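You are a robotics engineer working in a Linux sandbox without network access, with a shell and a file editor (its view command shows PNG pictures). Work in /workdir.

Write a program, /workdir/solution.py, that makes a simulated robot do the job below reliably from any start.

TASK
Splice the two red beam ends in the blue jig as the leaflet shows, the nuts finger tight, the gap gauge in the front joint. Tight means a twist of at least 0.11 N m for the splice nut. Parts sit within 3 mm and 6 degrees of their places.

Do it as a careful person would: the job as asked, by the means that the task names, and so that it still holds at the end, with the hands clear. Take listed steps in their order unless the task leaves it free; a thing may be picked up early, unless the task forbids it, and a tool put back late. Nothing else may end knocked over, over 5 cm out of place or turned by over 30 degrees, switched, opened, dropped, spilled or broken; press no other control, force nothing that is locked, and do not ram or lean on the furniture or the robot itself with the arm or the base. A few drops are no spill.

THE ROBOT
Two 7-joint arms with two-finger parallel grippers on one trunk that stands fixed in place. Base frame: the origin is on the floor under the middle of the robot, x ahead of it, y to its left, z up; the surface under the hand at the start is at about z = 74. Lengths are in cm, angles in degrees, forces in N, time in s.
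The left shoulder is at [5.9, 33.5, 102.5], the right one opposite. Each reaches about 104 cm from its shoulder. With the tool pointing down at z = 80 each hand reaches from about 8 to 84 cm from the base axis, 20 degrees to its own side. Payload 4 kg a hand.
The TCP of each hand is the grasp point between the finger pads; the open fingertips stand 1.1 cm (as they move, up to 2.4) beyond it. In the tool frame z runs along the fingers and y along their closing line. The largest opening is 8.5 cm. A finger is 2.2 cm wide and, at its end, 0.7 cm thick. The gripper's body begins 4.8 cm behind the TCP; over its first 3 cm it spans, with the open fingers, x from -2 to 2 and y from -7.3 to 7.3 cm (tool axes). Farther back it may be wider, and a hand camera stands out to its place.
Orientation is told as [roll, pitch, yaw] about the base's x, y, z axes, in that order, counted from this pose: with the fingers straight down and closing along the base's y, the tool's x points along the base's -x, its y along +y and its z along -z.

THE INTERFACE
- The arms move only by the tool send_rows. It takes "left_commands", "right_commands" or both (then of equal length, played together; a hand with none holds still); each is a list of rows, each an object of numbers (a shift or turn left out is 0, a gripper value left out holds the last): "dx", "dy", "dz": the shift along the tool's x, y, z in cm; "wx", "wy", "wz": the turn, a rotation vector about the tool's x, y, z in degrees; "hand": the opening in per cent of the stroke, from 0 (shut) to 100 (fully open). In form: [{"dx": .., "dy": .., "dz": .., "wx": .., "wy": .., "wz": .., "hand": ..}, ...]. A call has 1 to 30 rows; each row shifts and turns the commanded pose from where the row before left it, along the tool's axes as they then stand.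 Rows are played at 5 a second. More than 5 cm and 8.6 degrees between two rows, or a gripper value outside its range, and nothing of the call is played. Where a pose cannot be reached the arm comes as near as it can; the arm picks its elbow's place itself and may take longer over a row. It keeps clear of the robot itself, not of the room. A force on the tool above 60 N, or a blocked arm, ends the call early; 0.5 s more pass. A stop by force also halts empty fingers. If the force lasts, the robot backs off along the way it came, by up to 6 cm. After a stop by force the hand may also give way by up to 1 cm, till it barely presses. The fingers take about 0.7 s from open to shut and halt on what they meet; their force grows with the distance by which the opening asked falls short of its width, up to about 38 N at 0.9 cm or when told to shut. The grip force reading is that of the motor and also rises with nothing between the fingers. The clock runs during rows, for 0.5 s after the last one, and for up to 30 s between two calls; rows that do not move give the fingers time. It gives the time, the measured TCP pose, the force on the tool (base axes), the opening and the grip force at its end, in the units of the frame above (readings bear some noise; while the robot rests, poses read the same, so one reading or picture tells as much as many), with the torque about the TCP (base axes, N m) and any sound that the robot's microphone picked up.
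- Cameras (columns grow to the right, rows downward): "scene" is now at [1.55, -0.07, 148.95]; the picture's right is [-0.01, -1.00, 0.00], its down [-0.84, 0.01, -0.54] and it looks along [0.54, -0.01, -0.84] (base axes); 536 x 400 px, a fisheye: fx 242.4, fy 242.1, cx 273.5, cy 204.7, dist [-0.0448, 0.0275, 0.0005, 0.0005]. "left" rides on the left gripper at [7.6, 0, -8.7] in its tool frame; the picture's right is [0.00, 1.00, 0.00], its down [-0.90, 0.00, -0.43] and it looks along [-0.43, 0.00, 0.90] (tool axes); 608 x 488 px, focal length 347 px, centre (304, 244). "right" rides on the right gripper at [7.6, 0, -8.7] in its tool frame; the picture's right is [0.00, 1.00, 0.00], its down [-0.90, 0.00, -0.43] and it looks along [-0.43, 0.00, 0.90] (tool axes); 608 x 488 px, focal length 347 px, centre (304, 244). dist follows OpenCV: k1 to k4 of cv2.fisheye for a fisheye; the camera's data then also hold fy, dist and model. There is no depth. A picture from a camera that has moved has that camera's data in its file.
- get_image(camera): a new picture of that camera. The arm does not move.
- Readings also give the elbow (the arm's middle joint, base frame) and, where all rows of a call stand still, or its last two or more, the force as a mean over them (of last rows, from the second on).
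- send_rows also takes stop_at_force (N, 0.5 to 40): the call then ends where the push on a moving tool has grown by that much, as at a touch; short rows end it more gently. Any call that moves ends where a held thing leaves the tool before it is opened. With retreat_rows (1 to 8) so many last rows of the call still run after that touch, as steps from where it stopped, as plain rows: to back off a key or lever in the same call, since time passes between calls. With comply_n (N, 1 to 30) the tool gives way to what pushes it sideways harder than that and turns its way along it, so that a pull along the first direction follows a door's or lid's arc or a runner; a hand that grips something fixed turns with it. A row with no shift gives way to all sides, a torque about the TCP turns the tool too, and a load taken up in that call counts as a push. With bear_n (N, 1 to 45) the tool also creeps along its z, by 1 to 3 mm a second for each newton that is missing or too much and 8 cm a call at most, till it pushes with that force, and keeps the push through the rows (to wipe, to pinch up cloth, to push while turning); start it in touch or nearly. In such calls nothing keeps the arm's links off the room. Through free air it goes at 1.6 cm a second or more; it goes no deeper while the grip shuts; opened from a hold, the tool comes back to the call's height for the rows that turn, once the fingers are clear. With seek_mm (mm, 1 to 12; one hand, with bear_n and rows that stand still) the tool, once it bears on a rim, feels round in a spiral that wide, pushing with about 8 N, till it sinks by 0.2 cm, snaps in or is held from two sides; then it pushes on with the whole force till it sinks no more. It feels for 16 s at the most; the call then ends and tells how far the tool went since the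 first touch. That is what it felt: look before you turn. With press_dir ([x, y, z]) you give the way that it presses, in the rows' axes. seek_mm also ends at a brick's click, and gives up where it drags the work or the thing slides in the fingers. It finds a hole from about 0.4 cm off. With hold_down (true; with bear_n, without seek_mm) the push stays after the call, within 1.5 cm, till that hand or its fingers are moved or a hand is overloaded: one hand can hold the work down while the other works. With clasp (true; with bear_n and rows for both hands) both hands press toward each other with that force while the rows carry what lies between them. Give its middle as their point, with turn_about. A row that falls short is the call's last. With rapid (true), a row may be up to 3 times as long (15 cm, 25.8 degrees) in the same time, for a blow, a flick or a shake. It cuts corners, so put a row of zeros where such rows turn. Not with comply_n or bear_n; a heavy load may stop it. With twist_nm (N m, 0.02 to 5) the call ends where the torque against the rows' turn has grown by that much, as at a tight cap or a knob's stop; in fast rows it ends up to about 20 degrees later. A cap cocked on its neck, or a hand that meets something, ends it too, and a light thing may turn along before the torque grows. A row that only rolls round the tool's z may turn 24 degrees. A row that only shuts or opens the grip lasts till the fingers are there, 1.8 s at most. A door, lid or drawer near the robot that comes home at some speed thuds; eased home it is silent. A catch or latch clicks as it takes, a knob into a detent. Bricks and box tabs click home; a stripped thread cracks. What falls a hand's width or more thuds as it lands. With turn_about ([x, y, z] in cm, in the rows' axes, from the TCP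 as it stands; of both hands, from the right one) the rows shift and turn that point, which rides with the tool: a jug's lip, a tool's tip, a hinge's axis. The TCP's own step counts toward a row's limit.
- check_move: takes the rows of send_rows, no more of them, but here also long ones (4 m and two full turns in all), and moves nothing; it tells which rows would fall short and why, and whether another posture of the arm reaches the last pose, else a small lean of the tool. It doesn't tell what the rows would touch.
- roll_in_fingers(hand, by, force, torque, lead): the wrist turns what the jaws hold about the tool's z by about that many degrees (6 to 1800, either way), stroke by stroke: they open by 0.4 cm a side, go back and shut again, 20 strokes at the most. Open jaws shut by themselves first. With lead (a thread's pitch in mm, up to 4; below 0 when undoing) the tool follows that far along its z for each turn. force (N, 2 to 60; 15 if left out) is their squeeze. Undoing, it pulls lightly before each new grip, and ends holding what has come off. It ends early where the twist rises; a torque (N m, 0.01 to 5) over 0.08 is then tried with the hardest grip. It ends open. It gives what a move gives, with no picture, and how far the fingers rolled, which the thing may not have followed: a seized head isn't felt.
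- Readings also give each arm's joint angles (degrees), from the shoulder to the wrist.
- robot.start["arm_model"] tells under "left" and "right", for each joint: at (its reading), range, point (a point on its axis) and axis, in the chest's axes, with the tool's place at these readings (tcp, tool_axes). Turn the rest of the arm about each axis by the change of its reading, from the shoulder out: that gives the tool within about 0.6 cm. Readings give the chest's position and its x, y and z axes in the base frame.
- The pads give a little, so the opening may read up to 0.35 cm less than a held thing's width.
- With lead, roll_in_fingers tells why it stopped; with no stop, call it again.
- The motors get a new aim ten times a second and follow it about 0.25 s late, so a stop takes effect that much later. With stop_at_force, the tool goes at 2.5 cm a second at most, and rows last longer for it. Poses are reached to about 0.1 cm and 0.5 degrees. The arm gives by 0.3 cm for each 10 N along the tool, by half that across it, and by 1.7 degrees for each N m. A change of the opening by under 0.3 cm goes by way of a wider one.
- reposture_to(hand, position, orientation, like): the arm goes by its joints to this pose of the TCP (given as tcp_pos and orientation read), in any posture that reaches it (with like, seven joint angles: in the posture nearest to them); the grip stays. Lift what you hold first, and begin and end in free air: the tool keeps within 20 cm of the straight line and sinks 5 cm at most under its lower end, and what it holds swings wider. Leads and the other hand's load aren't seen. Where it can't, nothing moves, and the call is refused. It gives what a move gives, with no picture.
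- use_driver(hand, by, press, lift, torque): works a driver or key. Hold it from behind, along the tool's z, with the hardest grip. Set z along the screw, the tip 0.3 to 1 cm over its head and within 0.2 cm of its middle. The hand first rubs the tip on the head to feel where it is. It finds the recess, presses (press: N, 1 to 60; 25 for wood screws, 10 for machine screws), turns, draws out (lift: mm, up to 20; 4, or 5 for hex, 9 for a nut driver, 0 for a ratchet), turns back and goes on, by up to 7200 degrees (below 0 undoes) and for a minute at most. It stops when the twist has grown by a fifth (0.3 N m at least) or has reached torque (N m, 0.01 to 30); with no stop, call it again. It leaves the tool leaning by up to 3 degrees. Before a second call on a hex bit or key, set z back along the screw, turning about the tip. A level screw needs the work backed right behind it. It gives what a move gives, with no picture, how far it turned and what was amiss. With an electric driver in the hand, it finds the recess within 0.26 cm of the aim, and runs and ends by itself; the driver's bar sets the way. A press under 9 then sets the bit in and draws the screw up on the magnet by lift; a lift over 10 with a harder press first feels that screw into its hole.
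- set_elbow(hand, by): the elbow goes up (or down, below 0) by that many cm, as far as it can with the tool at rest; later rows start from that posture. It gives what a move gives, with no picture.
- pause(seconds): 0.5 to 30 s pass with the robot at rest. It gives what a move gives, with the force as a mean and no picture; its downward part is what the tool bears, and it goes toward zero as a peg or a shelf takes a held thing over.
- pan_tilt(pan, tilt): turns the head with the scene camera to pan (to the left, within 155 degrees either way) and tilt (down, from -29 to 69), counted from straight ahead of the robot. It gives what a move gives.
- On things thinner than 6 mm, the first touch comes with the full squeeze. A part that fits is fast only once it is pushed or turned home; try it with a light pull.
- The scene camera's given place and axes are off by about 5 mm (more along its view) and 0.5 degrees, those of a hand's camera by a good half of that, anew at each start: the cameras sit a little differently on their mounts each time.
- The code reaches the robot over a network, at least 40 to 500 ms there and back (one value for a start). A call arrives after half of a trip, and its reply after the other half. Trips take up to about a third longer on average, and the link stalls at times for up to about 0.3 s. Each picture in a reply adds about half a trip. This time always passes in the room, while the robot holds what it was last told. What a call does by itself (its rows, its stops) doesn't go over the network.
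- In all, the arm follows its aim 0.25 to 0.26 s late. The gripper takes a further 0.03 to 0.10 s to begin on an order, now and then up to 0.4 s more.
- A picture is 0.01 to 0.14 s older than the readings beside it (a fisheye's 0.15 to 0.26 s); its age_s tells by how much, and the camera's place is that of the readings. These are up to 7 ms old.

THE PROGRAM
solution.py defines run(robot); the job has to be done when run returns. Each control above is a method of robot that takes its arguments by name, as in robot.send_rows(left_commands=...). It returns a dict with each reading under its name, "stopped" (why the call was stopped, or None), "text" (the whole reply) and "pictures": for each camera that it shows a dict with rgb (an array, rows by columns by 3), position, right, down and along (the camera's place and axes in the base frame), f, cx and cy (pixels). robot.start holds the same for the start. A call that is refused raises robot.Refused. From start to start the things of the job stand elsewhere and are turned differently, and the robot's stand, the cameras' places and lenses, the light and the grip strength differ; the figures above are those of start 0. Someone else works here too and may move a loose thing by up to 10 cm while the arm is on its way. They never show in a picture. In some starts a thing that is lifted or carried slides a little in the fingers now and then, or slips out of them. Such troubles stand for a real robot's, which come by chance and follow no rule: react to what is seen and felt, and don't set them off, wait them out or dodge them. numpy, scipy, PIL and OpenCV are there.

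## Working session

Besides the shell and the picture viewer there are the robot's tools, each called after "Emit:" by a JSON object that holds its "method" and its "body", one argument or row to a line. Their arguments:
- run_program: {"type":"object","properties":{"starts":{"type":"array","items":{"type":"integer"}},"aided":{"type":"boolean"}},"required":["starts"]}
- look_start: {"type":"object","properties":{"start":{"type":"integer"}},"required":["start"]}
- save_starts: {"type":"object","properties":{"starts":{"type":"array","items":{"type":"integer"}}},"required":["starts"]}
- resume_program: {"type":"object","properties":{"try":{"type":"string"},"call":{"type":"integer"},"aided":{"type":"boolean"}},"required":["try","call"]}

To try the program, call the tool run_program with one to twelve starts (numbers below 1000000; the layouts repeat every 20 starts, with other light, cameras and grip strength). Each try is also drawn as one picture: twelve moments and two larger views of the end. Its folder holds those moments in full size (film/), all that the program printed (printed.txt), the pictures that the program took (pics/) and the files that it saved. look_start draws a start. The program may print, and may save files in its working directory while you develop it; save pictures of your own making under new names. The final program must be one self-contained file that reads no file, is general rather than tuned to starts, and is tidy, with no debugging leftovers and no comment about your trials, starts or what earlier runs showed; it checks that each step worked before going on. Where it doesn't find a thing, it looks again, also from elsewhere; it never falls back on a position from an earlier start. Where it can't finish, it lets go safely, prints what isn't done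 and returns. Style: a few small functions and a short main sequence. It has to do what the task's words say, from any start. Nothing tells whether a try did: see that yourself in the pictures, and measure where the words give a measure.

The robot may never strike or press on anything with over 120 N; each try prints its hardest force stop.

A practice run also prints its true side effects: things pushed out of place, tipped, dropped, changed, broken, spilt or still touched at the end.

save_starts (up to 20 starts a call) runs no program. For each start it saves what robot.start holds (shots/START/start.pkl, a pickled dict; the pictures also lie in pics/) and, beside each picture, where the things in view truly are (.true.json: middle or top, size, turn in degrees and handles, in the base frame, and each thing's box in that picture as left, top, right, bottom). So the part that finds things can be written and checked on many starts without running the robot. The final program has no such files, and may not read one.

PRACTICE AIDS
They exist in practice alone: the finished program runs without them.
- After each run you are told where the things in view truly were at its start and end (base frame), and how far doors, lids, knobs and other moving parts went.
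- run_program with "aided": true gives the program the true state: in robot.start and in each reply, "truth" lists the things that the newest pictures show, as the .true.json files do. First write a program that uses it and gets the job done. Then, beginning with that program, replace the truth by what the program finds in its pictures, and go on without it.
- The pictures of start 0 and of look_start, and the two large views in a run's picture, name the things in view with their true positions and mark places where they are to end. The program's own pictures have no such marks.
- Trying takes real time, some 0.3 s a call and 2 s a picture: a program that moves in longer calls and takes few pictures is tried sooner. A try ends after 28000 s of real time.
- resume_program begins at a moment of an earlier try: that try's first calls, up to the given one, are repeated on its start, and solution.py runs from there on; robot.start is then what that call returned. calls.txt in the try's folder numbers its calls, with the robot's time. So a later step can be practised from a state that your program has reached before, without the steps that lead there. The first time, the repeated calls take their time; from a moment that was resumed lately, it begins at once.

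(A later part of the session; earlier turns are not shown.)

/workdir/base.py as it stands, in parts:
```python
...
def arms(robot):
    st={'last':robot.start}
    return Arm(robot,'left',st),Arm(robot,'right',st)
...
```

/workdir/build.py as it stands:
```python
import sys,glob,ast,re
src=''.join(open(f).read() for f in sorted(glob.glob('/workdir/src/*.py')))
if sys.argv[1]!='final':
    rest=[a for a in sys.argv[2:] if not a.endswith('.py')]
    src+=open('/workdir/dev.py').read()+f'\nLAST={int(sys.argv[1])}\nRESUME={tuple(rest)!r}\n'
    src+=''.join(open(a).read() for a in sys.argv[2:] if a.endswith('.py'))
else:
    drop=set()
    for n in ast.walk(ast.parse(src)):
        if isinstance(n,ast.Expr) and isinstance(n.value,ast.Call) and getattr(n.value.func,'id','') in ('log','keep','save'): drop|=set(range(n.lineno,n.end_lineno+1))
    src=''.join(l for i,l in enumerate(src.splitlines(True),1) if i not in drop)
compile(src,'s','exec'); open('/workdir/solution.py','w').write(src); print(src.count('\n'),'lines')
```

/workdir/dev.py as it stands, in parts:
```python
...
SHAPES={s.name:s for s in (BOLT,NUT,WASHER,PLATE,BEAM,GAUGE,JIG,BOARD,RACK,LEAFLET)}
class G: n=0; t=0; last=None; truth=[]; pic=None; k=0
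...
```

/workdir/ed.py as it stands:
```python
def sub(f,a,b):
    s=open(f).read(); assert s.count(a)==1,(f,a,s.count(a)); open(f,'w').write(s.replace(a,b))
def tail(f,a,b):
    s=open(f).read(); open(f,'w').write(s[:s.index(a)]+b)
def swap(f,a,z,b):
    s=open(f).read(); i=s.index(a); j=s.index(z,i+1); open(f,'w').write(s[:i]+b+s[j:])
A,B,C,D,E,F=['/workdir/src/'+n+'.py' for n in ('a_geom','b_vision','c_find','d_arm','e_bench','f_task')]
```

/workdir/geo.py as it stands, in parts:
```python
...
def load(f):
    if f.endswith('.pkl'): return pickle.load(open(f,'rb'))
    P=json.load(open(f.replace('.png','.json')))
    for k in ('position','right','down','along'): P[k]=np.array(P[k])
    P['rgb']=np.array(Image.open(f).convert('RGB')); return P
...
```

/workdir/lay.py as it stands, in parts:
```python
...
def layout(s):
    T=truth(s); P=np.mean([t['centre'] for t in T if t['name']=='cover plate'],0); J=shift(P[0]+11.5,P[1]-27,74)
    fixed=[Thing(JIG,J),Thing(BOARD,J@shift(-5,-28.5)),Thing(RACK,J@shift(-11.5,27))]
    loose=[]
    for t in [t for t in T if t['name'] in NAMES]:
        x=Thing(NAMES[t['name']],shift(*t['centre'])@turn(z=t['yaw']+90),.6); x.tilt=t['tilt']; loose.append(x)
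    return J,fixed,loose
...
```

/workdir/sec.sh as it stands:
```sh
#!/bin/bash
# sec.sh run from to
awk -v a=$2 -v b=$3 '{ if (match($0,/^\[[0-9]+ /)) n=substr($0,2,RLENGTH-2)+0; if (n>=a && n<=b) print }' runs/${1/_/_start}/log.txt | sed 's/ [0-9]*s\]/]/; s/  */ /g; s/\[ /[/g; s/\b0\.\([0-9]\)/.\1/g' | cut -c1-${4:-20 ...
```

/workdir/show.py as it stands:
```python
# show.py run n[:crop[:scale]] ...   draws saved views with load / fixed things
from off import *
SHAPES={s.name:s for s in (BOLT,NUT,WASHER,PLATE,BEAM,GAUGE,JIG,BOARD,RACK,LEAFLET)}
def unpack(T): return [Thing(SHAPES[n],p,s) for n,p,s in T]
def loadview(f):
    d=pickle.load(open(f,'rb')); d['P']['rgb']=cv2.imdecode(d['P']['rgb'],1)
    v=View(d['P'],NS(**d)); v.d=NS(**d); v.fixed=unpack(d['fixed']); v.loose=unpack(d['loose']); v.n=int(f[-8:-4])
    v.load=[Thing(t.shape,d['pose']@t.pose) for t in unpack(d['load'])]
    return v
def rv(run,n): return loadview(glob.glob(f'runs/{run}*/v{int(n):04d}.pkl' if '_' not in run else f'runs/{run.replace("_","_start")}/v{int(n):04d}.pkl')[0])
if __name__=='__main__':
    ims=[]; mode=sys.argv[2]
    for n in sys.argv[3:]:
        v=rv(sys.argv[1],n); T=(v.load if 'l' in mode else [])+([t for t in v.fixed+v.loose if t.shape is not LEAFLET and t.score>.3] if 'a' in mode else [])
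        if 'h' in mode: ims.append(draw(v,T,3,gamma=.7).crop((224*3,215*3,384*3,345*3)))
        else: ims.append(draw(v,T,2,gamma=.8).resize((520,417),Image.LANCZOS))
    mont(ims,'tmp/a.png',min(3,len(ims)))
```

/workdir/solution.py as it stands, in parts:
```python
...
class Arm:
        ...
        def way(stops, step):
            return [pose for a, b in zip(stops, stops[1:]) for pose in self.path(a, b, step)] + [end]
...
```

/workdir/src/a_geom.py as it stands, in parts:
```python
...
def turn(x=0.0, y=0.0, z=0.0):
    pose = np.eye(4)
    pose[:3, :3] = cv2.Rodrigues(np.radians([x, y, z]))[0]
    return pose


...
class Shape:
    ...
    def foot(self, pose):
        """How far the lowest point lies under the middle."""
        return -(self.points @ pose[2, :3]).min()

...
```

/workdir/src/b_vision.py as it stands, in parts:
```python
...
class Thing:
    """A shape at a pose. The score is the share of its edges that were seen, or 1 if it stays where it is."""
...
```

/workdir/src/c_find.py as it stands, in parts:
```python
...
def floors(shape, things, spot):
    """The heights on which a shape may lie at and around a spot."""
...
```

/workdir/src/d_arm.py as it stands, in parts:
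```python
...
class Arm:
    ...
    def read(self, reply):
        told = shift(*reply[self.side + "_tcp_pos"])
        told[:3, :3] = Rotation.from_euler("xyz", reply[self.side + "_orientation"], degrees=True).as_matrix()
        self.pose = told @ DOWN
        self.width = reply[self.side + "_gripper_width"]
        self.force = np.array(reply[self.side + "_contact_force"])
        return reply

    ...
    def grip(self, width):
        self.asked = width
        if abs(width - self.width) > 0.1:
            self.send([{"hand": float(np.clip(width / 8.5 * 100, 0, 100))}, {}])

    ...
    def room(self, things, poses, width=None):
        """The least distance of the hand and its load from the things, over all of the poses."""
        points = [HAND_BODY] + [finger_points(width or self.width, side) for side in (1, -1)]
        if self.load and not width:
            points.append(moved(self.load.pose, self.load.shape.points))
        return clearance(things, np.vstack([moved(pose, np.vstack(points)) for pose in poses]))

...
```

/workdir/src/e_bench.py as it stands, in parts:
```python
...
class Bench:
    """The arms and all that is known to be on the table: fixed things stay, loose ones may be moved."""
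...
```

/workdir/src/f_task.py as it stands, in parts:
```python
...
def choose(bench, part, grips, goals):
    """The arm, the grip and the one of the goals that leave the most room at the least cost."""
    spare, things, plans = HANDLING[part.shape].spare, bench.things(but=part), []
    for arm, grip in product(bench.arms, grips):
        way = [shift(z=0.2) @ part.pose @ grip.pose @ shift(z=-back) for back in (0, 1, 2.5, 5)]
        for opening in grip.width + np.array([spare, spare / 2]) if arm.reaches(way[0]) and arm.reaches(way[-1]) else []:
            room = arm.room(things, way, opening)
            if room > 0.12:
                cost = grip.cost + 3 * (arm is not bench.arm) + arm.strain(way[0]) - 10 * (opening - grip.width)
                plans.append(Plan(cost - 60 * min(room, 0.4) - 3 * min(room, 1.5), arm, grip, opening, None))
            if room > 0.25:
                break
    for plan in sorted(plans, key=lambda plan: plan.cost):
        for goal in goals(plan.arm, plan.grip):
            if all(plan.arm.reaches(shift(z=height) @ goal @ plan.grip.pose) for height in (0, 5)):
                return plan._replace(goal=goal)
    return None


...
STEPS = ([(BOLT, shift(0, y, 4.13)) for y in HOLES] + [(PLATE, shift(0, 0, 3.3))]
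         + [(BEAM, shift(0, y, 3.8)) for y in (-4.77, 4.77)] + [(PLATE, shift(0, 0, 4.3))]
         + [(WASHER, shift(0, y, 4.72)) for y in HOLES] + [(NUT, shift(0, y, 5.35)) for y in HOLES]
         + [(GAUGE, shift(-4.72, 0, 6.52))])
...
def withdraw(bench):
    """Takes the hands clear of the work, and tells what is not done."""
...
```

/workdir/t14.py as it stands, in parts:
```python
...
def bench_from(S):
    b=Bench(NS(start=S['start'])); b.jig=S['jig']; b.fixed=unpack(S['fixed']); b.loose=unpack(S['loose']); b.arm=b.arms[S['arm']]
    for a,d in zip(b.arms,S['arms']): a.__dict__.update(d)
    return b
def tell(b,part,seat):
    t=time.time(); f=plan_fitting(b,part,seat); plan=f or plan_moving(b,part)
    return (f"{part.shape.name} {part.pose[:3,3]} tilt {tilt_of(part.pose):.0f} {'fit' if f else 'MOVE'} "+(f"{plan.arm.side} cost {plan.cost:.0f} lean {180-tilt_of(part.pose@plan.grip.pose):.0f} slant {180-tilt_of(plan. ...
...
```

```bash
cd /workdir && sed -i "s/b=Bench(NS(start=S\['start'\]))/b=Bench(NS(start={**pickle.load(open('shots\/0\/start.pkl','rb')),**S['start']}))/" t14.py && export OMP_NUM_THREADS=1 OPENBLAS_NUM_THREADS=1; python t14.py
cat > t15.py <<'E'
from t14 import *
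TR=pickle.load(open('tmp/truths.pkl','rb')); lay.truth=lambda s:TR[s]
for s in map(int,sys.argv[1:]):
    J,fixed,loose=lay.layout(s)
    b=Bench(NS(start=pickle.load(open(f'shots/{s}/start.pkl','rb')))); b.jig=J
    b.fixed=[Thing(SHAPES[t.shape.name],t.pose) for t in fixed]; b.loose=[]; b.arm=b.arms[1]
    for t in loose:
        x=Thing(SHAPES[t.shape.name],t.pose,.6); x.tilt=t.tilt; b.loose.append(x)
        if t.tilt<3: x.pose[2,3]=min(floors(x.shape,b.fixed,x.pose[:3,3])+x.shape.foot(turn()),key=lambda z:abs(z-x.pose[2,3]))
    for sh,seat in STEPS:
        p=next((t for t in b.loose if t.shape is sh),None); seat=Thing(sh,J@seat)
        if p and p.tilt<3:
            txt,f,plan=tell(b,p,seat)
            if not f or plan.opening-plan.grip.width<1: print(s,txt)
        if p: b.loose.remove(p)
        b.fixed.append(seat)
E
(python t15.py $(seq 0 9) > tmp/o1 2>&1 &  python t15.py $(seq 10 19) > tmp/o2 2>&1; wait); cat tmp/o1 tmp/o2
```

```text
0 0.54 nut [ 50.86 -41.2   74.5 ] tilt 0 MOVE right cost -25 lean 0 slant 0 yaw -93 w 2.1/3.3 at [ 0.4  -0.    2.06] rest 0 19s
0 0.47 nut [ 54.77 -16.43  74.98] tilt 36 MOVE right cost -18 lean 24 slant 12 yaw -89 w 2.2/3.4 at [ 0.   -0.    2.06] rest 0 29s
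4 0.53 nut [ 46.72 -41.67  75.3 ] tilt 0 fit right cost -37 lean 0 slant 0 yaw -124 w 1.9/3.1 at [-0.    0.    2.06] rest 0 0s
4 0.53 nut [ 50.55 -31.77  75.3 ] tilt 0 fit right cost -37 lean 0 slant 0 yaw -90 w 1.9/3.1 at [-0.    0.    2.06] rest 0 0s
4 0.56 nut [ 43.26 -36.42  75.3 ] tilt 0 fit right cost -37 lean 0 slant 0 yaw -123 w 1.9/3.1 at [-0.    0.    2.06] rest 0 0s
4 0.53 nut [ 48.39 -25.55  74.5 ] tilt 0 MOVE right cost -25 lean 0 slant 0 yaw -93 w 2.2/3.4 at [-0.4   0.    2.06] rest 0 33s
17 0.49 nut [ 51.39 -16.03  74.93] tilt 89 MOVE right cost 25 lean 0 slant 89 yaw -102 w 2.2/3.4 at [-0.75  0.    1.81] rest 89 26s
2 nut [ 60.5 -15.2  75.3] tilt 0 MOVE right cost -31 lean 0 slant 0 yaw -12 w 1.9/3.1 at [ 0.   -0.    2.06] rest 0 27s
4 nut [ 48.3 -25.6  74.5] tilt 0 MOVE right cost -24 lean 0 slant 0 yaw 88 w 2.2/3.4 at [0.4  0.   2.06] rest 0 33s
5 bolt [72.   -7.6  75.88] tilt 0 MOVE right cost -43 lean 12 slant 12 yaw -49 w 1.1/2.7 at [ 0.1  -0.    2.31] rest 0 11s
10 bolt [ 75.9  -45.    75.88] tilt 0 MOVE right cost -43 lean 12 slant 12 yaw 53 w 1.1/2.7 at [0.1  0.   2.31] rest 0 7s
10 bolt [71.7  -3.8  75.88] tilt 0 MOVE right cost -43 lean 12 slant 12 yaw 89 w 1.1/2.7 at [0.1  0.   2.31] rest 0 13s
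11 washer [ 58.4  -21.4   74.92] tilt 0 MOVE right cost -22 lean 0 slant 0 yaw -60 w 2.4/3.7 at [-0.   0.   2.3] rest 0 23s
11 nut [ 59.9 -12.8  75.3] tilt 0 MOVE right cost -31 lean 0 slant 0 yaw -67 w 1.9/3.1 at [-0.    0.    2.06] rest 0 27s
12 bolt [ 56.7  -41.7   75.88] tilt 0 MOVE right cost -46 lean 0 slant 0 yaw -78 w 1.1/2.7 at [ 0.   -0.    2.33] rest 0 11s
12 bolt [82.    0.7  75.88] tilt 0 MOVE right cost -38 lean 24 slant 24 yaw -157 w 1.1/2.7 at [-0.2   0.    2.28] rest 0 5s
12 bolt [75.   -9.2  75.88] tilt 0 MOVE right cost -43 lean 12 slant 12 yaw -25 w 1.1/2.7 at [0.1  0.   2.31] rest 0 8s
12 washer [ 59.5  -14.8   74.92] tilt 0 MOVE right cost -22 lean 0 slant 0 yaw -60 w 2.4/3.7 at [-0.   0.   2.3] rest 0 25s
12 washer [ 53.7  -26.    75.72] tilt 0 MOVE right cost -38 lean 0 slant 0 yaw -30 w 2.4/3.7 at [-0.  -0.   1.8] rest 0 14s
12 nut [ 65.8 -15.9  75.3] tilt 0 MOVE right cost -31 lean 0 slant 0 yaw -72 w 1.9/3.1 at [-0.    0.    2.06] rest 0 21s
12 nut [ 58.6 -20.3  75.3] tilt 0 MOVE right cost -31 lean 0 slant 0 yaw -29 w 1.9/3.1 at [-0.    0.    2.06] rest 0 21s
12 nut [ 64.2 -25.5  75.3] tilt 0 MOVE right cost -31 lean 0 slant 0 yaw -45 w 1.9/3.1 at [-0.   -0.    2.06] rest 0 17s
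14 bolt [ 72.1  -12.3   75.88] tilt 0 MOVE right cost -43 lean 0 slant 0 yaw -27 w 1.1/2.7 at [-0.4  -0.    2.33] rest 0 9s
15 bolt [ 75.9  -10.6   75.88] tilt 0 MOVE right cost -43 lean 12 slant 12 yaw -28 w 1.1/2.7 at [ 0.1  -0.    2.31] rest 0 8s
15 bolt [ 76.1  -18.6   75.88] tilt 0 MOVE right cost -43 lean 12 slant 12 yaw -57 w 1.1/2.7 at [0.1  0.   2.31] rest 0 8s
16 bolt [ 45.7  -37.2   75.88] tilt 0 MOVE right cost -46 lean 0 slant 0 yaw -79 w 1.1/2.7 at [0.   0.   2.33] rest 0 10s
16 bolt [71.3  -1.2  76.83] tilt 0 MOVE right cost -42 lean 12 slant 12 yaw -11 w 1.1/2.7 at [0.1  0.   2.31] rest 0 10s
16 washer [ 54.6  -21.    75.72] tilt 0 MOVE right cost -38 lean 0 slant 0 yaw -22 w 2.4/3.7 at [-0.  -0.   1.8] rest 0 16s
16 washer [ 63.8  -21.8   74.92] tilt 0 MOVE right cost -22 lean 0 slant 0 yaw -56 w 2.4/3.7 at [ 0.  -0.   2.3] rest 0 20s
16 nut [59.3  -2.8  75.45] tilt 0 MOVE right cost -17 lean 0 slant 0 yaw -173 w 2.1/3.3 at [ 0.75 -0.    2.06] rest 0 38s
16 nut [ 58.6 -15.4  75.3] tilt 0 MOVE right cost -31 lean 0 slant 0 yaw -23 w 1.9/3.1 at [0.   0.   2.06] rest 0 23s
16 nut [ 58.7 -23.6  75.3] tilt 0 MOVE right cost -31 lean 0 slant 0 yaw -75 w 1.9/3.1 at [-0.    0.    2.06] rest 0 21s
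17 bolt [ 76.2  -19.    75.88] tilt 0 MOVE right cost -43 lean 12 slant 12 yaw -45 w 1.1/2.7 at [0.1  0.   2.31] rest 0 7s
18 bolt [73.5   2.   75.88] tilt 0 MOVE right cost -42 lean 12 slant 12 yaw -126 w 1.1/2.7 at [-0.1   0.    2.31] rest 0 10s
18 bolt [73.2  -8.5  75.88] tilt 0 MOVE right cost -43 lean 12 slant 12 yaw -51 w 1.1/2.7 at [0.1  0.   2.31] rest 0 9s
```

```bash
cd /workdir && python - <<'EOF'
from ed import *
sub(F,'            room = arm.room(things, way, opening)\n','            room = min(arm.room(things, way, opening), arm.room(things, way[:1], grip.width))\n')
sub(F,'if room > 0.25:','if room > 0.2:')
EOF
cat > x4.py <<'E'

_run2=run
def run(robot):
    _run2(robot)
    r=robot.roll_in_fingers(hand='right',by=30,force=15,torque=.16,lead=1.75); print([k for k in r if 'left' not in k and 'right' not in k], r.get('fingers rolled'))
    r=robot.roll_in_fingers(hand='right',by=-30,force=15,lead=-1.75); print(r.get('fingers rolled'),r['stopped'])
    G.b.arms[1].read(r); withdraw(G.b)
E
python build.py 1 x4.py
```

```text
1279 lines
```

Emit:
{"method": "run_program", "body": {
  "starts": [14],
  "aided": true
}}

```text
start 14: the program ran to its end; ended at 248 s after 136 calls; force stops 0; side effects: none; picture: runs/014_start14/film.png
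truly, at the start (base frame, cm): splice bolt middle [72.1, -12.3, 75.9], turned -102.0 degrees; splice washer middle [59.9, -26.3, 74.9], turned -95.0 degrees; splice bolt middle [56.2, 5.4, 76.9], turned -11.0 degrees; splice washer middle [53.6, -31.5, 74.9], turned -101.0 degrees; splice bolt middle [39.2, -11.5, 75.9], turned -102.0 degrees; splice washer middle [59.9, -35.0, 74.9], turned -86.0 degrees; splice washer middle [48.7, -36.0, 75.7], turned -90.0 degrees; cover plate middle [44.0, 27.0, 76.3], turned -90.0 degrees; beam end middle [77.9, 32.0, 76.7], turned -104.0 degrees; cover plate middle [53.0, 27.0, 76.3], turned -90.0 degrees; beam end middle [67.8, 13.5, 76.7], turned -127.0 degrees; gap gauge middle [44.8, -6.9, 75.4], turned 160.0 degrees; splice nut middle [54.6, -16.3, 74.9], turned 141.0 degrees; splice nut middle [53.8, -22.6, 75.3], turned -94.0 degrees; splice nut middle [59.8, -21.3, 75.3], turned -35.0 degrees; splice nut middle [63.3, -45.2, 74.5], turned -152.0 degrees
truly, at the end (base frame, cm): splice bolt middle [60.0, 7.0, 78.1], turned -148.0 degrees; cover plate middle [44.0, 27.0, 76.3], turned -90.0 degrees; beam end middle [77.9, 32.0, 76.7], turned -104.0 degrees; cover plate middle [53.0, 27.0, 76.3], turned -90.0 degrees; beam end middle [67.8, 13.5, 76.7], turned -127.0 degrees; gap gauge middle [44.8, -6.9, 75.4], turned 160.0 degrees; splice nut middle [63.3, -45.2, 74.5], turned -152.0 degrees
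['stopped', 'text', 'time', 'chest position', 'chest axes', 'head pan, tilt', 'fingers rolled', 'strokes', 'truth', 'pictures'] 0.0
0.0 the jaws are shut, and hold nothing
Not fitted: 3 x bolt, 2 x cover plate, 2 x beam end, 4 x washer, 4 x nut, 1 x gap gauge
```

```bash
cd /workdir; ./sec.sh 014_14 0 999 260; python build.py 99
```

```text
[94] SURVEY () jig100 leaf100 boar100 rack100 beam62 beam54 gap 62 cove68 cove65 wash68 wash67 wash65 wash62 nut55 nut55 bolt54 nut53 bolt51 nut50 bolt48 bolt48 nut40
[94] jig [60. -.02] -.12
[94] === STATE 0 cpu 23 wall 170
[103] FOUND bolt [56.22 5.42 76.83] 17.33 .00 .49 fit ('left', -40, 0, 0, 1.2, 2.8)
[106] last look [-.06 0. ] .45
[110] down [-.07 0. .11]
[111] gripped 1.11 [-.9 -1.1 .3]
[115] truth-believed [.04 -.03 .06] yaw -.25 tilt 0
[115] in hand 1.11 kept [0. -.03 0. ] .37 slid [0. -.03 0. ] [0. -0. 1.] .37
[122] touch [0. -.02 -.12] [.2 .1 .3]
[131] placed bolt [.01 .03 -.08] [-1. 0. 1.] .45
[131] truth-believed [-.02 -.03 -.03] yaw 2.12 tilt 0
[131] === STATE 1 cpu 24 wall 248
1272 lines
```

Emit:
{"method": "run_program", "body": {
  "starts": [20,21,23,24,27,28,32,33,34,36,37,39],
  "aided": true
}}

```text
start 20: the program ran to its end; ended at 2159 s after 791 calls; force stops 0; side effects: none; picture: runs/015_start20/film.png
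truly, at the start (base frame, cm): splice bolt middle [56.4, -4.1, 76.9], turned 151.0 degrees; splice washer middle [55.8, -22.2, 74.9], turned -76.0 degrees; splice bolt middle [41.8, -22.8, 75.9], turned 109.0 degrees; splice washer middle [48.7, -26.0, 75.7], turned -90.0 degrees; splice bolt middle [74.1, -26.6, 75.9], turned 39.0 degrees; splice washer middle [55.2, -29.8, 74.9], turned -60.0 degrees; splice bolt middle [56.9, -9.9, 76.9], turned 75.0 degrees; splice washer middle [48.7, -36.0, 75.7], turned -90.0 degrees; cover plate middle [44.0, 27.0, 76.3], turned -90.0 degrees; beam end middle [71.0, 39.1, 76.7], turned -65.0 degrees; cover plate middle [53.0, 27.0, 76.3], turned -90.0 degrees; beam end middle [68.8, 21.5, 76.7], turned -113.0 degrees; gap gauge middle [43.9, -11.6, 75.4], turned -155.0 degrees; splice nut middle [54.7, -16.4, 75.0], turned 159.0 degrees; splice nut middle [60.1, -30.0, 75.3], turned -98.0 degrees; splice nut middle [59.7, -35.5, 75.3], turned -68.0 degrees
truly, at the end (base frame, cm): splice bolt middle [60.0, 2.4, 78.1], turned 86.0 degrees; splice bolt middle [60.0, -2.5, 78.1], turned 144.0 degrees; splice bolt middle [60.0, -7.1, 78.1], turned 25.0 degrees; splice bolt middle [60.0, 7.0, 78.1], turned 145.0 degrees; cover plate middle [60.0, 0.0, 77.3], turned -90.0 degrees; beam end middle [60.0, -4.7, 77.8], turned -90.0 degrees; cover plate middle [59.9, 0.0, 78.3], turned 90.0 degrees; beam end middle [60.0, 4.8, 77.8], turned 90.0 degrees; gap gauge middle [55.3, 0.1, 80.5], turned -91.0 degrees; splice nut middle [60.0, -7.1, 79.3], turned 133.0 degrees
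Mishap: the gap gauge is no longer there.
The splice is complete.

start 21: the program ran to its end; ended at 2207 s after 862 calls; force stops 0; side effects: none; picture: runs/015_start21/film.png
truly, at the start (base frame, cm): splice bolt middle [36.3, 6.9, 75.9], turned -129.0 degrees; splice washer middle [45.3, -26.0, 75.5], turned -90.0 degrees; splice bolt middle [67.9, -5.2, 75.9], turned 47.0 degrees; splice washer middle [50.0, -25.3, 74.9], turned -78.0 degrees; splice bolt middle [59.3, -26.5, 76.7], turned 49.0 degrees; splice washer middle [49.1, -38.1, 74.9], turned -74.0 degrees; splice bolt middle [63.5, -25.0, 75.9], turned 89.0 degrees; splice washer middle [43.7, -41.0, 75.7], turned -90.0 degrees; cover plate middle [39.0, 22.0, 76.3], turned -90.0 degrees; beam end middle [68.3, 33.2, 76.7], turned 163.0 degrees; cover plate middle [48.0, 22.0, 76.3], turned -90.0 degrees; beam end middle [61.9, 11.2, 76.7], turned 59.0 degrees; gap gauge middle [37.8, -10.7, 75.4], turned -64.0 degrees; splice nut middle [54.4, -26.2, 75.3], turned -100.0 degrees; splice nut middle [49.7, -29.7, 75.3], turned -65.0 degrees; splice nut middle [53.5, -38.0, 75.3], turned -67.0 degrees
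truly, at the end (base frame, cm): splice bolt middle [55.0, 2.0, 78.1], turned -96.0 degrees; splice bolt middle [55.0, -7.5, 78.1], turned 24.0 degrees; splice bolt middle [55.0, -12.1, 78.1], turned 24.0 degrees; splice bolt middle [55.0, -2.6, 78.1], turned 144.0 degrees; cover plate middle [55.0, -5.0, 77.3], turned -90.0 degrees; beam end middle [55.1, -0.3, 77.8], turned 90.0 degrees; cover plate middle [55.0, -5.1, 78.3], turned 90.0 degrees; beam end middle [55.0, -9.8, 77.8], turned -90.0 degrees; gap gauge middle [50.3, -5.0, 80.5], turned 90.0 degrees
Mishap: the washer slipped out of the fingers.
Mishap: the washer slipped out of the fingers.
Mishap: the washer slipped out of the fingers.
The splice is complete.

start 23: the program ran to its end; ended at 2317 s after 913 calls; force stops 0; side effects: none; picture: runs/015_start23/film.png
truly, at the start (base frame, cm): splice bolt middle [65.0, -5.6, 74.8], turned 84.0 degrees; splice washer middle [52.3, -21.7, 74.9], turned -88.0 degrees; splice bolt middle [66.0, -12.7, 75.9], turned 166.0 degrees; splice washer middle [45.4, -15.7, 75.5], turned -85.0 degrees; splice bolt middle [66.2, -27.0, 75.9], turned -176.0 degrees; splice washer middle [46.7, -26.2, 74.9], turned -99.0 degrees; splice bolt middle [70.1, -23.3, 75.9], turned -69.0 degrees; splice washer middle [43.7, -31.0, 75.7], turned -90.0 degrees; cover plate middle [39.0, 32.0, 76.3], turned -90.0 degrees; beam end middle [74.0, 36.5, 76.7], turned -108.0 degrees; cover plate middle [48.0, 32.0, 76.3], turned -90.0 degrees; beam end middle [63.1, 23.7, 76.7], turned -94.0 degrees; gap gauge middle [40.5, 0.1, 75.4], turned -92.0 degrees; splice nut middle [51.3, -11.5, 75.0], turned 62.0 degrees; splice nut middle [55.5,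 -17.2, 75.3], turned -73.0 degrees; splice nut middle [52.7, -29.7, 75.3], turned -86.0 degrees
truly, at the end (base frame, cm): splice bolt middle [55.0, -2.1, 78.1], turned 84.0 degrees; splice washer middle [54.9, 7.5, 78.7], turned -69.0 degrees; splice bolt middle [55.0, 12.0, 78.1], turned 145.0 degrees; splice washer middle [55.0, 2.5, 78.7], turned 37.0 degrees; splice bolt middle [55.0, 7.4, 78.1], turned -155.0 degrees; splice washer middle [55.0, 12.1, 78.7], turned 46.0 degrees; splice bolt middle [55.0, 2.5, 78.1], turned -35.0 degrees; splice washer middle [54.9, -2.0, 78.7], turned 41.0 degrees; beam end middle [55.1, 9.7, 77.8], turned 89.0 degrees; cover plate middle [55.0, 5.0, 78.3], turned 90.0 degrees; beam end middle [55.0, 0.2, 77.8], turned 90.0 degrees; gap gauge middle [50.3, 5.0, 80.5], turned -88.0 degrees; splice nut middle [55.0, -2.1, 79.3], turned 75.0 degrees; splice nut middle [55.0, 7.4, 79.3], turned -106.0 degrees; splice nut middle [55.0, 12.0, 79.3], turned -43.0 degrees; splice nut middle [55.0, 2.5, 79.3], turned 75.0 degrees
The splice is complete.

start 24: the program ran to its end; ended at 2290 s after 919 calls; force stops 0; side effects: none; picture: runs/015_start24/film.png
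truly, at the start (base frame, cm): splice bolt middle [31.4, 2.5, 75.9], turned 142.0 degrees; splice washer middle [38.7, -31.0, 75.7], turned -90.0 degrees; splice bolt middle [33.0, -13.6, 75.9], turned 46.0 degrees; splice washer middle [38.7, -36.0, 75.7], turned -90.0 degrees; splice bolt middle [38.7, -16.7, 74.8], turned 92.0 degrees; splice washer middle [44.3, -31.8, 74.9], turned -83.0 degrees; splice bolt middle [36.3, -22.8, 75.9], turned -72.0 degrees; splice washer middle [38.7, -46.1, 75.7], turned -93.0 degrees; cover plate middle [34.0, 17.0, 76.3], turned -90.0 degrees; beam end middle [49.6, 38.3, 76.7], turned 130.0 degrees; cover plate middle [43.0, 17.0, 76.3], turned -90.0 degrees; beam end middle [59.1, 10.9, 76.7], turned -87.0 degrees; gap gauge middle [50.6, 6.8, 75.4], turned -86.0 degrees; splice nut middle [48.3, -25.6, 74.5], turned 88.0 degrees; splice nut middle [50.5, -31.8, 75.3], turned 120.0 degrees; splice nut middle [46.6, -41.7, 75.3], turned -32.0 degrees
truly, at the end (base frame, cm): splice washer middle [50.0, -7.5, 78.7], turned 28.0 degrees; splice bolt middle [50.0, -7.6, 78.1], turned -95.0 degrees; beam end middle [50.0, -5.2, 77.8], turned 90.0 degrees; cover plate middle [50.1, -10.0, 78.3], turned 90.0 degrees; beam end middle [50.0, -14.8, 77.8], turned 90.0 degrees; gap gauge middle [45.2, -9.9, 80.5], turned -90.0 degrees; splice nut middle [50.0, -3.0, 79.3], turned 132.0 degrees; splice nut middle [50.0, -7.6, 79.3], turned -44.0 degrees
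Mishap: the gap gauge is no longer there.
Mishap: the gap gauge does not go into its place.
The splice is complete.

start 27: the program ran to its end; ended at 1879 s after 750 calls; force stops 0; side effects: none; picture: runs/015_start27/film.png
truly, at the start (base frame, cm): splice bolt middle [63.8, -52.1, 75.9], turned -93.0 degrees; splice washer middle [51.5, -25.9, 74.9], turned -84.0 degrees; splice bolt middle [42.3, -29.7, 75.9], turned 34.0 degrees; splice washer middle [48.7, -31.0, 75.7], turned -90.0 degrees; splice bolt middle [73.0, -24.8, 75.9], turned -76.0 degrees; splice washer middle [53.7, -39.2, 74.9], turned -107.0 degrees; splice bolt middle [41.7, -11.7, 75.9], turned -72.0 degrees; splice washer middle [48.7, -41.0, 75.7], turned -90.0 degrees; cover plate middle [44.0, 22.0, 76.3], turned -90.0 degrees; beam end middle [75.0, 27.6, 76.7], turned -10.0 degrees; cover plate middle [53.0, 22.0, 76.3], turned -90.0 degrees; beam end middle [69.5, 13.7, 76.7], turned -93.0 degrees; gap gauge middle [49.0, -9.0, 75.4], turned -75.0 degrees; splice nut middle [56.0, -22.7, 75.3], turned 86.0 degrees; splice nut middle [56.0, -29.4, 75.3], turned -47.0 degrees; splice nut middle [61.0, -35.0, 75.3], turned -52.0 degrees
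truly, at the end (base frame, cm): splice bolt middle [60.0, -12.0, 78.1], turned -32.0 degrees; splice bolt middle [60.0, 2.0, 78.1], turned 146.0 degrees; splice bolt middle [60.0, -7.5, 78.1], turned -95.0 degrees; splice bolt middle [60.0, -2.6, 78.1], turned -93.0 degrees; cover plate middle [60.0, -5.0, 77.3], turned -90.0 degrees; beam end middle [60.0, -0.2, 77.8], turned -90.0 degrees; cover plate middle [59.9, -5.0, 78.3], turned 90.0 degrees; beam end middle [60.0, -9.8, 77.8], turned -90.0 degrees; gap gauge middle [55.3, -4.9, 80.5], turned 90.0 degrees; splice nut middle [60.0, -7.5, 79.3], turned 75.0 degrees
Mishap: the washer slipped out of the fingers.
The splice is complete.

start 28: the program ran to its end; ended at 517 s after 297 calls; force stops 0; side effects: none; picture: runs/015_start28/film.png
truly, at the start (base frame, cm): splice bolt middle [51.9, -17.1, 76.7], turned -21.0 degrees; splice washer middle [38.7, -21.0, 75.7], turned -90.0 degrees; splice washer middle [38.7, -26.0, 75.7], turned -90.0 degrees; splice bolt middle [39.0, -4.8, 74.8], turned -85.0 degrees; splice washer middle [49.5, -36.1, 74.9], turned -113.0 degrees; splice bolt middle [50.6, -22.9, 76.7], turned -52.0 degrees; splice washer middle [49.1, -28.3, 74.9], turned -89.0 degrees; cover plate middle [34.0, 27.0, 76.3], turned -90.0 degrees; beam end middle [69.9, 36.3, 76.7], turned -82.0 degrees; cover plate middle [43.0, 27.0, 76.3], turned -90.0 degrees; beam end middle [54.6, 21.6, 76.7], turned -73.0 degrees; gap gauge middle [32.7, 13.2, 75.4], turned -92.0 degrees; splice nut middle [45.5, -21.5, 75.3], turned -109.0 degrees; splice nut middle [43.0, -26.7, 75.3], turned 128.0 degrees; splice nut middle [45.0, -31.9, 75.3], turned -78.0 degrees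; splice nut middle [44.6, -36.1, 75.3], turned -50.0 degrees
truly, at the end (base frame, cm): splice washer middle [38.7, -21.0, 75.7], turned -90.0 degrees; splice bolt middle [31.5, -29.6, 74.8], turned -100.0 degrees; splice washer middle [38.7, -26.0, 75.7], turned -90.0 degrees; splice washer middle [49.5, -36.1, 74.9], turned -113.0 degrees; splice washer middle [49.1, -28.3, 74.9], turned -89.0 degrees; cover plate middle [34.0, 27.0, 76.3], turned -90.0 degrees; beam end middle [69.9, 36.3, 76.7], turned -82.0 degrees; cover plate middle [43.0, 27.0, 76.3], turned -90.0 degrees; beam end middle [54.6, 21.6, 76.7], turned -73.0 degrees; gap gauge middle [32.7, 13.2, 75.4], turned -92.0 degrees; splice nut middle [45.5, -21.5, 75.3], turned -109.0 degrees; splice nut middle [43.0, -26.7, 75.3], turned 128.0 degrees; splice nut middle [45.0, -31.9, 75.3], turned -78.0 degrees; splice nut middle [44.6, -36.1, 75.3], turned -50.0 degrees
Mishap: row 1 steps farther than a row can; nothing moved.
Mishap: row 1 steps farther than a row can; nothing moved.
tion.py", line 599, in find_things
    masks = materials(views, raised(cells, TABLE + 2))
  File "solution.py", line 546, in materials
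    return colour_masks(rgb / commonest(rgb))
                              ~~~~~~~~~^^^^^
  File "solution.py", line 480, in commonest
    colours = rgb[rgb.sum(2) > 30].astype(float)
                  ^^^^^^^
AttributeError: 'float' object has no attribute 'sum'

start 32: the program ran to its end; ended at 2742 s after 1043 calls; force stops 0; side effects: none; picture: runs/015_start32/film.png
truly, at the start (base frame, cm): splice bolt middle [56.7, -41.7, 75.9], turned -78.0 degrees; splice washer middle [53.7, -16.0, 75.7], turned -90.0 degrees; splice bolt middle [82.0, 0.7, 75.9], turned -97.0 degrees; splice washer middle [59.5, -14.8, 74.9], turned -90.0 degrees; splice bolt middle [53.2, 9.0, 75.9], turned -31.0 degrees; splice washer middle [53.7, -26.0, 75.7], turned -90.0 degrees; splice washer middle [53.7, -31.0, 75.7], turned -90.0 degrees; cover plate middle [49.0, 32.0, 76.3], turned -90.0 degrees; beam end middle [69.3, 47.4, 76.7], turned -75.0 degrees; cover plate middle [58.0, 32.0, 76.3], turned -90.0 degrees; beam end middle [75.3, 29.5, 76.7], turned 86.0 degrees; gap gauge middle [48.5, 1.5, 75.4], turned -38.0 degrees; splice nut middle [65.8, -15.9, 75.3], turned 18.0 degrees; splice nut middle [58.6, -20.3, 75.3], turned -59.0 degrees; splice nut middle [64.2, -25.5, 75.3], turned -75.0 degrees; splice nut middle [59.6, -29.3, 75.3], turned -26.0 degrees
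truly, at the end (base frame, cm): splice bolt middle [65.0, -2.1, 78.1], turned -92.0 degrees; splice washer middle [65.0, 2.5, 78.7], turned -30.0 degrees; splice bolt middle [65.0, 2.5, 78.1], turned -96.0 degrees; splice washer middle [65.0, -2.1, 78.7], turned 29.0 degrees; cover plate middle [65.0, 4.9, 77.3], turned 90.0 degrees; beam end middle [65.0, 0.3, 77.8], turned -90.0 degrees; cover plate middle [65.0, 5.0, 78.3], turned 90.0 degrees; beam end middle [65.0, 9.8, 77.8], turned 90.0 degrees; gap gauge middle [60.3, 5.1, 80.5], turned 89.0 degrees; splice nut middle [65.0, 2.5, 79.3], turned -45.0 degrees
Mishap: the washer slipped out of the fingers.
Mishap: the nut slipped out of the fingers.
The splice is complete.

start 33: the program ran to its end; ended at 3359 s after 1449 calls; force stops 0; side effects: none; picture: runs/015_start33/film.png
truly, at the start (base frame, cm): splice bolt middle [31.6, 11.2, 75.9], turned -58.0 degrees; splice washer middle [41.8, -16.0, 74.9], turned -88.0 degrees; splice bolt middle [63.0, -25.9, 75.9], turned 7.0 degrees; splice washer middle [43.3, -27.0, 74.9], turned -100.0 degrees; splice bolt middle [60.7, 1.1, 74.8], turned 95.0 degrees; splice washer middle [38.7, -26.0, 75.7], turned -90.0 degrees; splice bolt middle [59.3, -4.1, 75.9], turned -75.0 degrees; splice washer middle [38.7, -31.0, 75.7], turned -90.0 degrees; cover plate middle [34.0, 32.0, 76.3], turned -90.0 degrees; beam end middle [48.5, 50.6, 76.7], turned -28.0 degrees; cover plate middle [43.0, 32.0, 76.3], turned -90.0 degrees; beam end middle [55.9, 27.1, 76.7], turned -83.0 degrees; gap gauge middle [35.7, 3.6, 75.4], turned -54.0 degrees; splice nut middle [50.9, -19.9, 75.3], turned -75.0 degrees; splice nut middle [50.1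, -26.4, 75.3], turned -111.0 degrees; splice nut middle [44.7, -20.7, 75.3], turned -54.0 degrees
truly, at the end (base frame, cm): splice bolt middle [50.0, 12.0, 78.1], turned -34.0 degrees; splice bolt middle [50.0, 2.5, 78.1], turned 25.0 degrees; splice bolt middle [50.0, -2.1, 78.1], turned 26.0 degrees; splice bolt middle [50.0, 7.4, 78.1], turned 145.0 degrees; cover plate middle [50.0, 4.9, 78.3], turned 90.0 degrees; beam end middle [50.1, 9.7, 77.8], turned -90.0 degrees; cover plate middle [50.0, 5.0, 77.3], turned -90.0 degrees; beam end middle [50.0, 0.2, 77.8], turned 90.0 degrees; gap gauge middle [45.3, 5.0, 80.5], turned -90.0 degrees
Mishap: the fingers met something above the bolt.
Mishap: the fingers met something above the bolt.
Mishap: the fingers met something above the bolt.
Mishap: the fingers met something above the bolt.
Mishap: the fingers met something above the bolt.
Mishap: the fingers met something above the bolt.
Mishap: the fingers met something above the bolt.
Mishap: the fingers met something above the bolt.
Mishap: the fingers met something above the bolt.
Mishap: the gap gauge does not go into its place.
The splice is complete.

start 34: the program ran to its end; ended at 2269 s after 910 calls; force stops 0; side effects: none; picture: runs/015_start34/film.png
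truly, at the start (base frame, cm): splice bolt middle [72.1, -12.3, 75.9], turned -102.0 degrees; splice washer middle [59.9, -26.3, 74.9], turned -95.0 degrees; splice bolt middle [56.2, 5.4, 76.9], turned -11.0 degrees; splice washer middle [53.6, -31.5, 74.9], turned -101.0 degrees; splice bolt middle [39.2, -11.5, 75.9], turned -102.0 degrees; splice washer middle [59.9, -35.0, 74.9], turned -86.0 degrees; splice bolt middle [75.3, -7.8, 75.9], turned 18.0 degrees; splice washer middle [48.7, -36.0, 75.7], turned -90.0 degrees; cover plate middle [44.0, 27.0, 76.3], turned -90.0 degrees; beam end middle [77.9, 32.0, 76.7], turned -104.0 degrees; cover plate middle [53.0, 27.0, 76.3], turned -90.0 degrees; beam end middle [67.8, 13.5, 76.7], turned -127.0 degrees; gap gauge middle [44.8, -6.9, 75.4], turned 160.0 degrees; splice nut middle [54.6, -16.3, 74.9], turned 141.0 degrees; splice nut middle [53.8, -22.6, 75.3], turned -94.0 degrees; splice nut middle [59.8, -21.3, 75.3], turned -35.0 degrees
truly, at the end (base frame, cm): splice bolt middle [60.0, -2.4, 78.1], turned -94.0 degrees; splice bolt middle [60.0, 7.1, 78.1], turned -155.0 degrees; splice bolt middle [60.0, 2.5, 78.1], turned -94.0 degrees; splice bolt middle [60.0, -7.0, 78.1], turned 24.0 degrees; cover plate middle [60.0, 0.1, 77.3], turned -90.0 degrees; beam end middle [60.0, -4.8, 77.8], turned -90.0 degrees; cover plate middle [60.0, 0.1, 78.3], turned 90.0 degrees; beam end middle [60.0, 4.7, 77.8], turned 89.0 degrees; gap gauge middle [55.3, 0.1, 80.5], turned -92.0 degrees; splice nut middle [60.0, -7.0, 79.3], turned 74.0 degrees
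Mishap: the washer slipped out of the fingers.
Mishap: the washer slipped out of the fingers.
Mishap: the washer slipped out of the fingers.
The splice is complete.

start 36: the program ran to its end; ended at 5141 s after 2458 calls; force stops 0; side effects: none; picture: runs/015_start36/film.png
truly, at the start (base frame, cm): splice bolt middle [45.7, -37.2, 75.9], turned -64.0 degrees; splice washer middle [53.7, -16.0, 75.7], turned -90.0 degrees; splice bolt middle [50.2, 13.7, 75.9], turned 109.0 degrees; splice washer middle [54.6, -21.0, 75.7], turned -97.0 degrees; splice bolt middle [71.3, -1.2, 76.9], turned 79.0 degrees; splice washer middle [63.8, -21.8, 74.9], turned -56.0 degrees; splice bolt middle [44.6, -9.0, 75.9], turned -139.0 degrees; splice washer middle [53.7, -31.0, 75.7], turned -90.0 degrees; cover plate middle [50.6, 32.0, 76.3], turned -89.0 degrees; beam end middle [74.8, 42.1, 76.7], turned -114.0 degrees; cover plate middle [58.0, 32.0, 76.3], turned -90.0 degrees; beam end middle [74.1, 27.3, 76.7], turned -58.0 degrees; gap gauge middle [50.5, 5.8, 75.4], turned -26.0 degrees; splice nut middle [59.3, -2.8, 75.5], turned 172.0 degrees; splice nut middle [58.6, -15.4, 75.3], turned 127.0 degrees; splice nut middle [58.7, -23.6, 75.3], turned -105.0 degrees
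truly, at the end (base frame, cm): splice bolt middle [65.0, 12.0, 78.1], turned 30.0 degrees; splice bolt middle [65.0, 7.4, 78.1], turned 150.0 degrees; splice bolt middle [65.0, 2.5, 78.1], turned 89.0 degrees; splice washer middle [63.8, -21.8, 74.9], turned -56.0 degrees; splice bolt middle [65.0, -2.1, 78.1], turned -150.0 degrees; cover plate middle [64.9, 5.0, 77.3], turned -90.0 degrees; beam end middle [49.0, -4.1, 76.7], turned -135.0 degrees; cover plate middle [58.0, 32.0, 76.3], turned -90.0 degrees; beam end middle [65.0, 0.2, 77.8], turned -90.0 degrees; gap gauge middle [50.5, 5.8, 75.4], turned -26.0 degrees; splice nut middle [59.7, 6.0, 75.5], turned 170.0 degrees; splice nut middle [58.6, -15.4, 75.3], turned 127.0 degrees; splice nut middle [58.7, -23.6, 75.3], turned -105.0 degrees
Mishap: the beam end does not go into its place.
Mishap: the beam end does not go into its place.
Mishap: the beam end does not go into its place.
Mishap: the beam end does not go into its place.
Mishap: the beam end does not go into its place.
Mishap: the beam end does not go into its place.
Mishap: the beam end does not go into its place.
Mishap: the beam end does not go into its place.
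Mishap: the beam end does not go into its place.
Mishap: the beam end does not go into its place.
Mishap: the beam end does not go into its place.
Mishap: the beam end does not go into its place.
Mishap: the beam end does not go into its place.
Mishap: the beam end does not sit right.
Mishap: the beam end does not go into its place.
Mishap: there is no way to take hold of the beam end.
Mishap: there is no way to take hold of the beam end.
Mishap: there is no way to take hold of the beam end.
Mishap: there is no way to take hold of the beam end.
Mishap: there is no way to take hold of the beam end.
Mishap: there is no way to take hold of the beam end.
Mishap: there is no way to take hold of the beam end.
Mishap: there is no way to take hold of the beam end.
Mishap: there is no way to take hold of the beam end.
Mishap: there is no way to take hold of the beam end.
Mishap: there is no way to take hold of the beam end.
Mishap: there is no way to take hold of the beam end.
No beam end is to be seen.
Not fitted: 1 x cover plate, 1 x beam end, 4 x washer, 4 x nut, 1 x gap gauge

start 37: the program ran to its end; ended at 2189 s after 869 calls; force stops 0; side effects: none; picture: runs/015_start37/film.png
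truly, at the start (base frame, cm): splice washer middle [43.7, -21.0, 75.7], turned -90.0 degrees; splice bolt middle [45.0, 6.7, 74.8], turned -93.0 degrees; splice washer middle [48.1, -22.3, 74.9], turned -89.0 degrees; splice bolt middle [66.2, -2.0, 75.9], turned -14.0 degrees; splice washer middle [45.6, -30.9, 75.4], turned -90.0 degrees; splice bolt middle [43.3, -43.7, 75.9], turned -152.0 degrees; splice washer middle [43.7, -36.0, 75.7], turned -90.0 degrees; cover plate middle [39.0, 27.0, 76.3], turned -90.0 degrees; beam end middle [67.8, 37.1, 76.7], turned -126.0 degrees; cover plate middle [48.0, 27.0, 76.3], turned -90.0 degrees; beam end middle [62.9, 21.9, 76.7], turned 157.0 degrees; gap gauge middle [35.1, -15.7, 75.4], turned -148.0 degrees; splice nut middle [51.5, -16.0, 75.0], turned 78.0 degrees; splice nut middle [52.1, -22.5, 75.3], turned -93.0 degrees; splice nut middle [51.3, -27.2, 75.3], turned -40.0 degrees; splice nut middle [49.5, -36.0, 75.3], turned -59.0 degrees
truly, at the end (base frame, cm): splice bolt middle [55.0, -2.5, 78.1], turned 29.0 degrees; splice bolt middle [55.0, -7.1, 78.1], turned -34.0 degrees; splice bolt middle [55.0, 2.4, 78.1], turned -35.0 degrees; splice bolt middle [55.0, 7.0, 78.1], turned -95.0 degrees; cover plate middle [55.0, 0.0, 77.3], turned -90.0 degrees; beam end middle [55.0, 4.7, 77.8], turned 90.0 degrees; cover plate middle [55.0, 0.0, 78.3], turned 90.0 degrees; beam end middle [55.0, -4.8, 77.8], turned 90.0 degrees; gap gauge middle [50.3, -0.1, 80.5], turned -90.0 degrees; splice nut middle [55.0, -7.1, 79.3], turned 73.0 degrees
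Mishap: the fingers missed the washer.
Mishap: the fingers missed the washer.
The splice is complete.

start 39: the program ran to its end; ended at 2201 s after 770 calls; force stops 0; side effects: none; picture: runs/015_start39/film.png
truly, at the start (base frame, cm): splice bolt middle [46.0, -44.7, 75.9], turned -87.0 degrees; splice washer middle [53.7, -31.0, 75.7], turned -90.0 degrees; splice bolt middle [47.7, -22.5, 75.9], turned 27.0 degrees; splice washer middle [53.7, -36.0, 75.7], turned -90.0 degrees; splice bolt middle [58.3, -27.2, 76.7], turned 139.0 degrees; splice washer middle [61.2, -46.1, 74.9], turned -92.0 degrees; splice bolt middle [68.8, -37.9, 76.7], turned 84.0 degrees; splice washer middle [54.6, -46.0, 75.7], turned -94.0 degrees; cover plate middle [49.0, 17.0, 76.3], turned -90.0 degrees; beam end middle [62.8, 35.7, 76.7], turned -138.0 degrees; cover plate middle [58.0, 17.0, 76.3], turned -90.0 degrees; beam end middle [75.6, 20.2, 76.7], turned 109.0 degrees; gap gauge middle [46.8, -16.3, 75.4], turned -26.0 degrees; splice nut middle [63.8, -33.8, 75.3], turned -71.0 degrees; splice nut middle [63.6, -38.6, 75.3], turned 79.0 degrees; splice nut middle [57.8, -40.0, 75.3], turned -37.0 degrees
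truly, at the end (base frame, cm): beam end middle [65.0, -5.2, 77.8], turned 90.0 degrees; cover plate middle [65.0, -10.1, 78.3], turned -90.0 degrees; beam end middle [65.0, -14.7, 77.8], turned 90.0 degrees; gap gauge middle [60.3, -9.9, 80.5], turned -89.0 degrees
The splice is complete.
```

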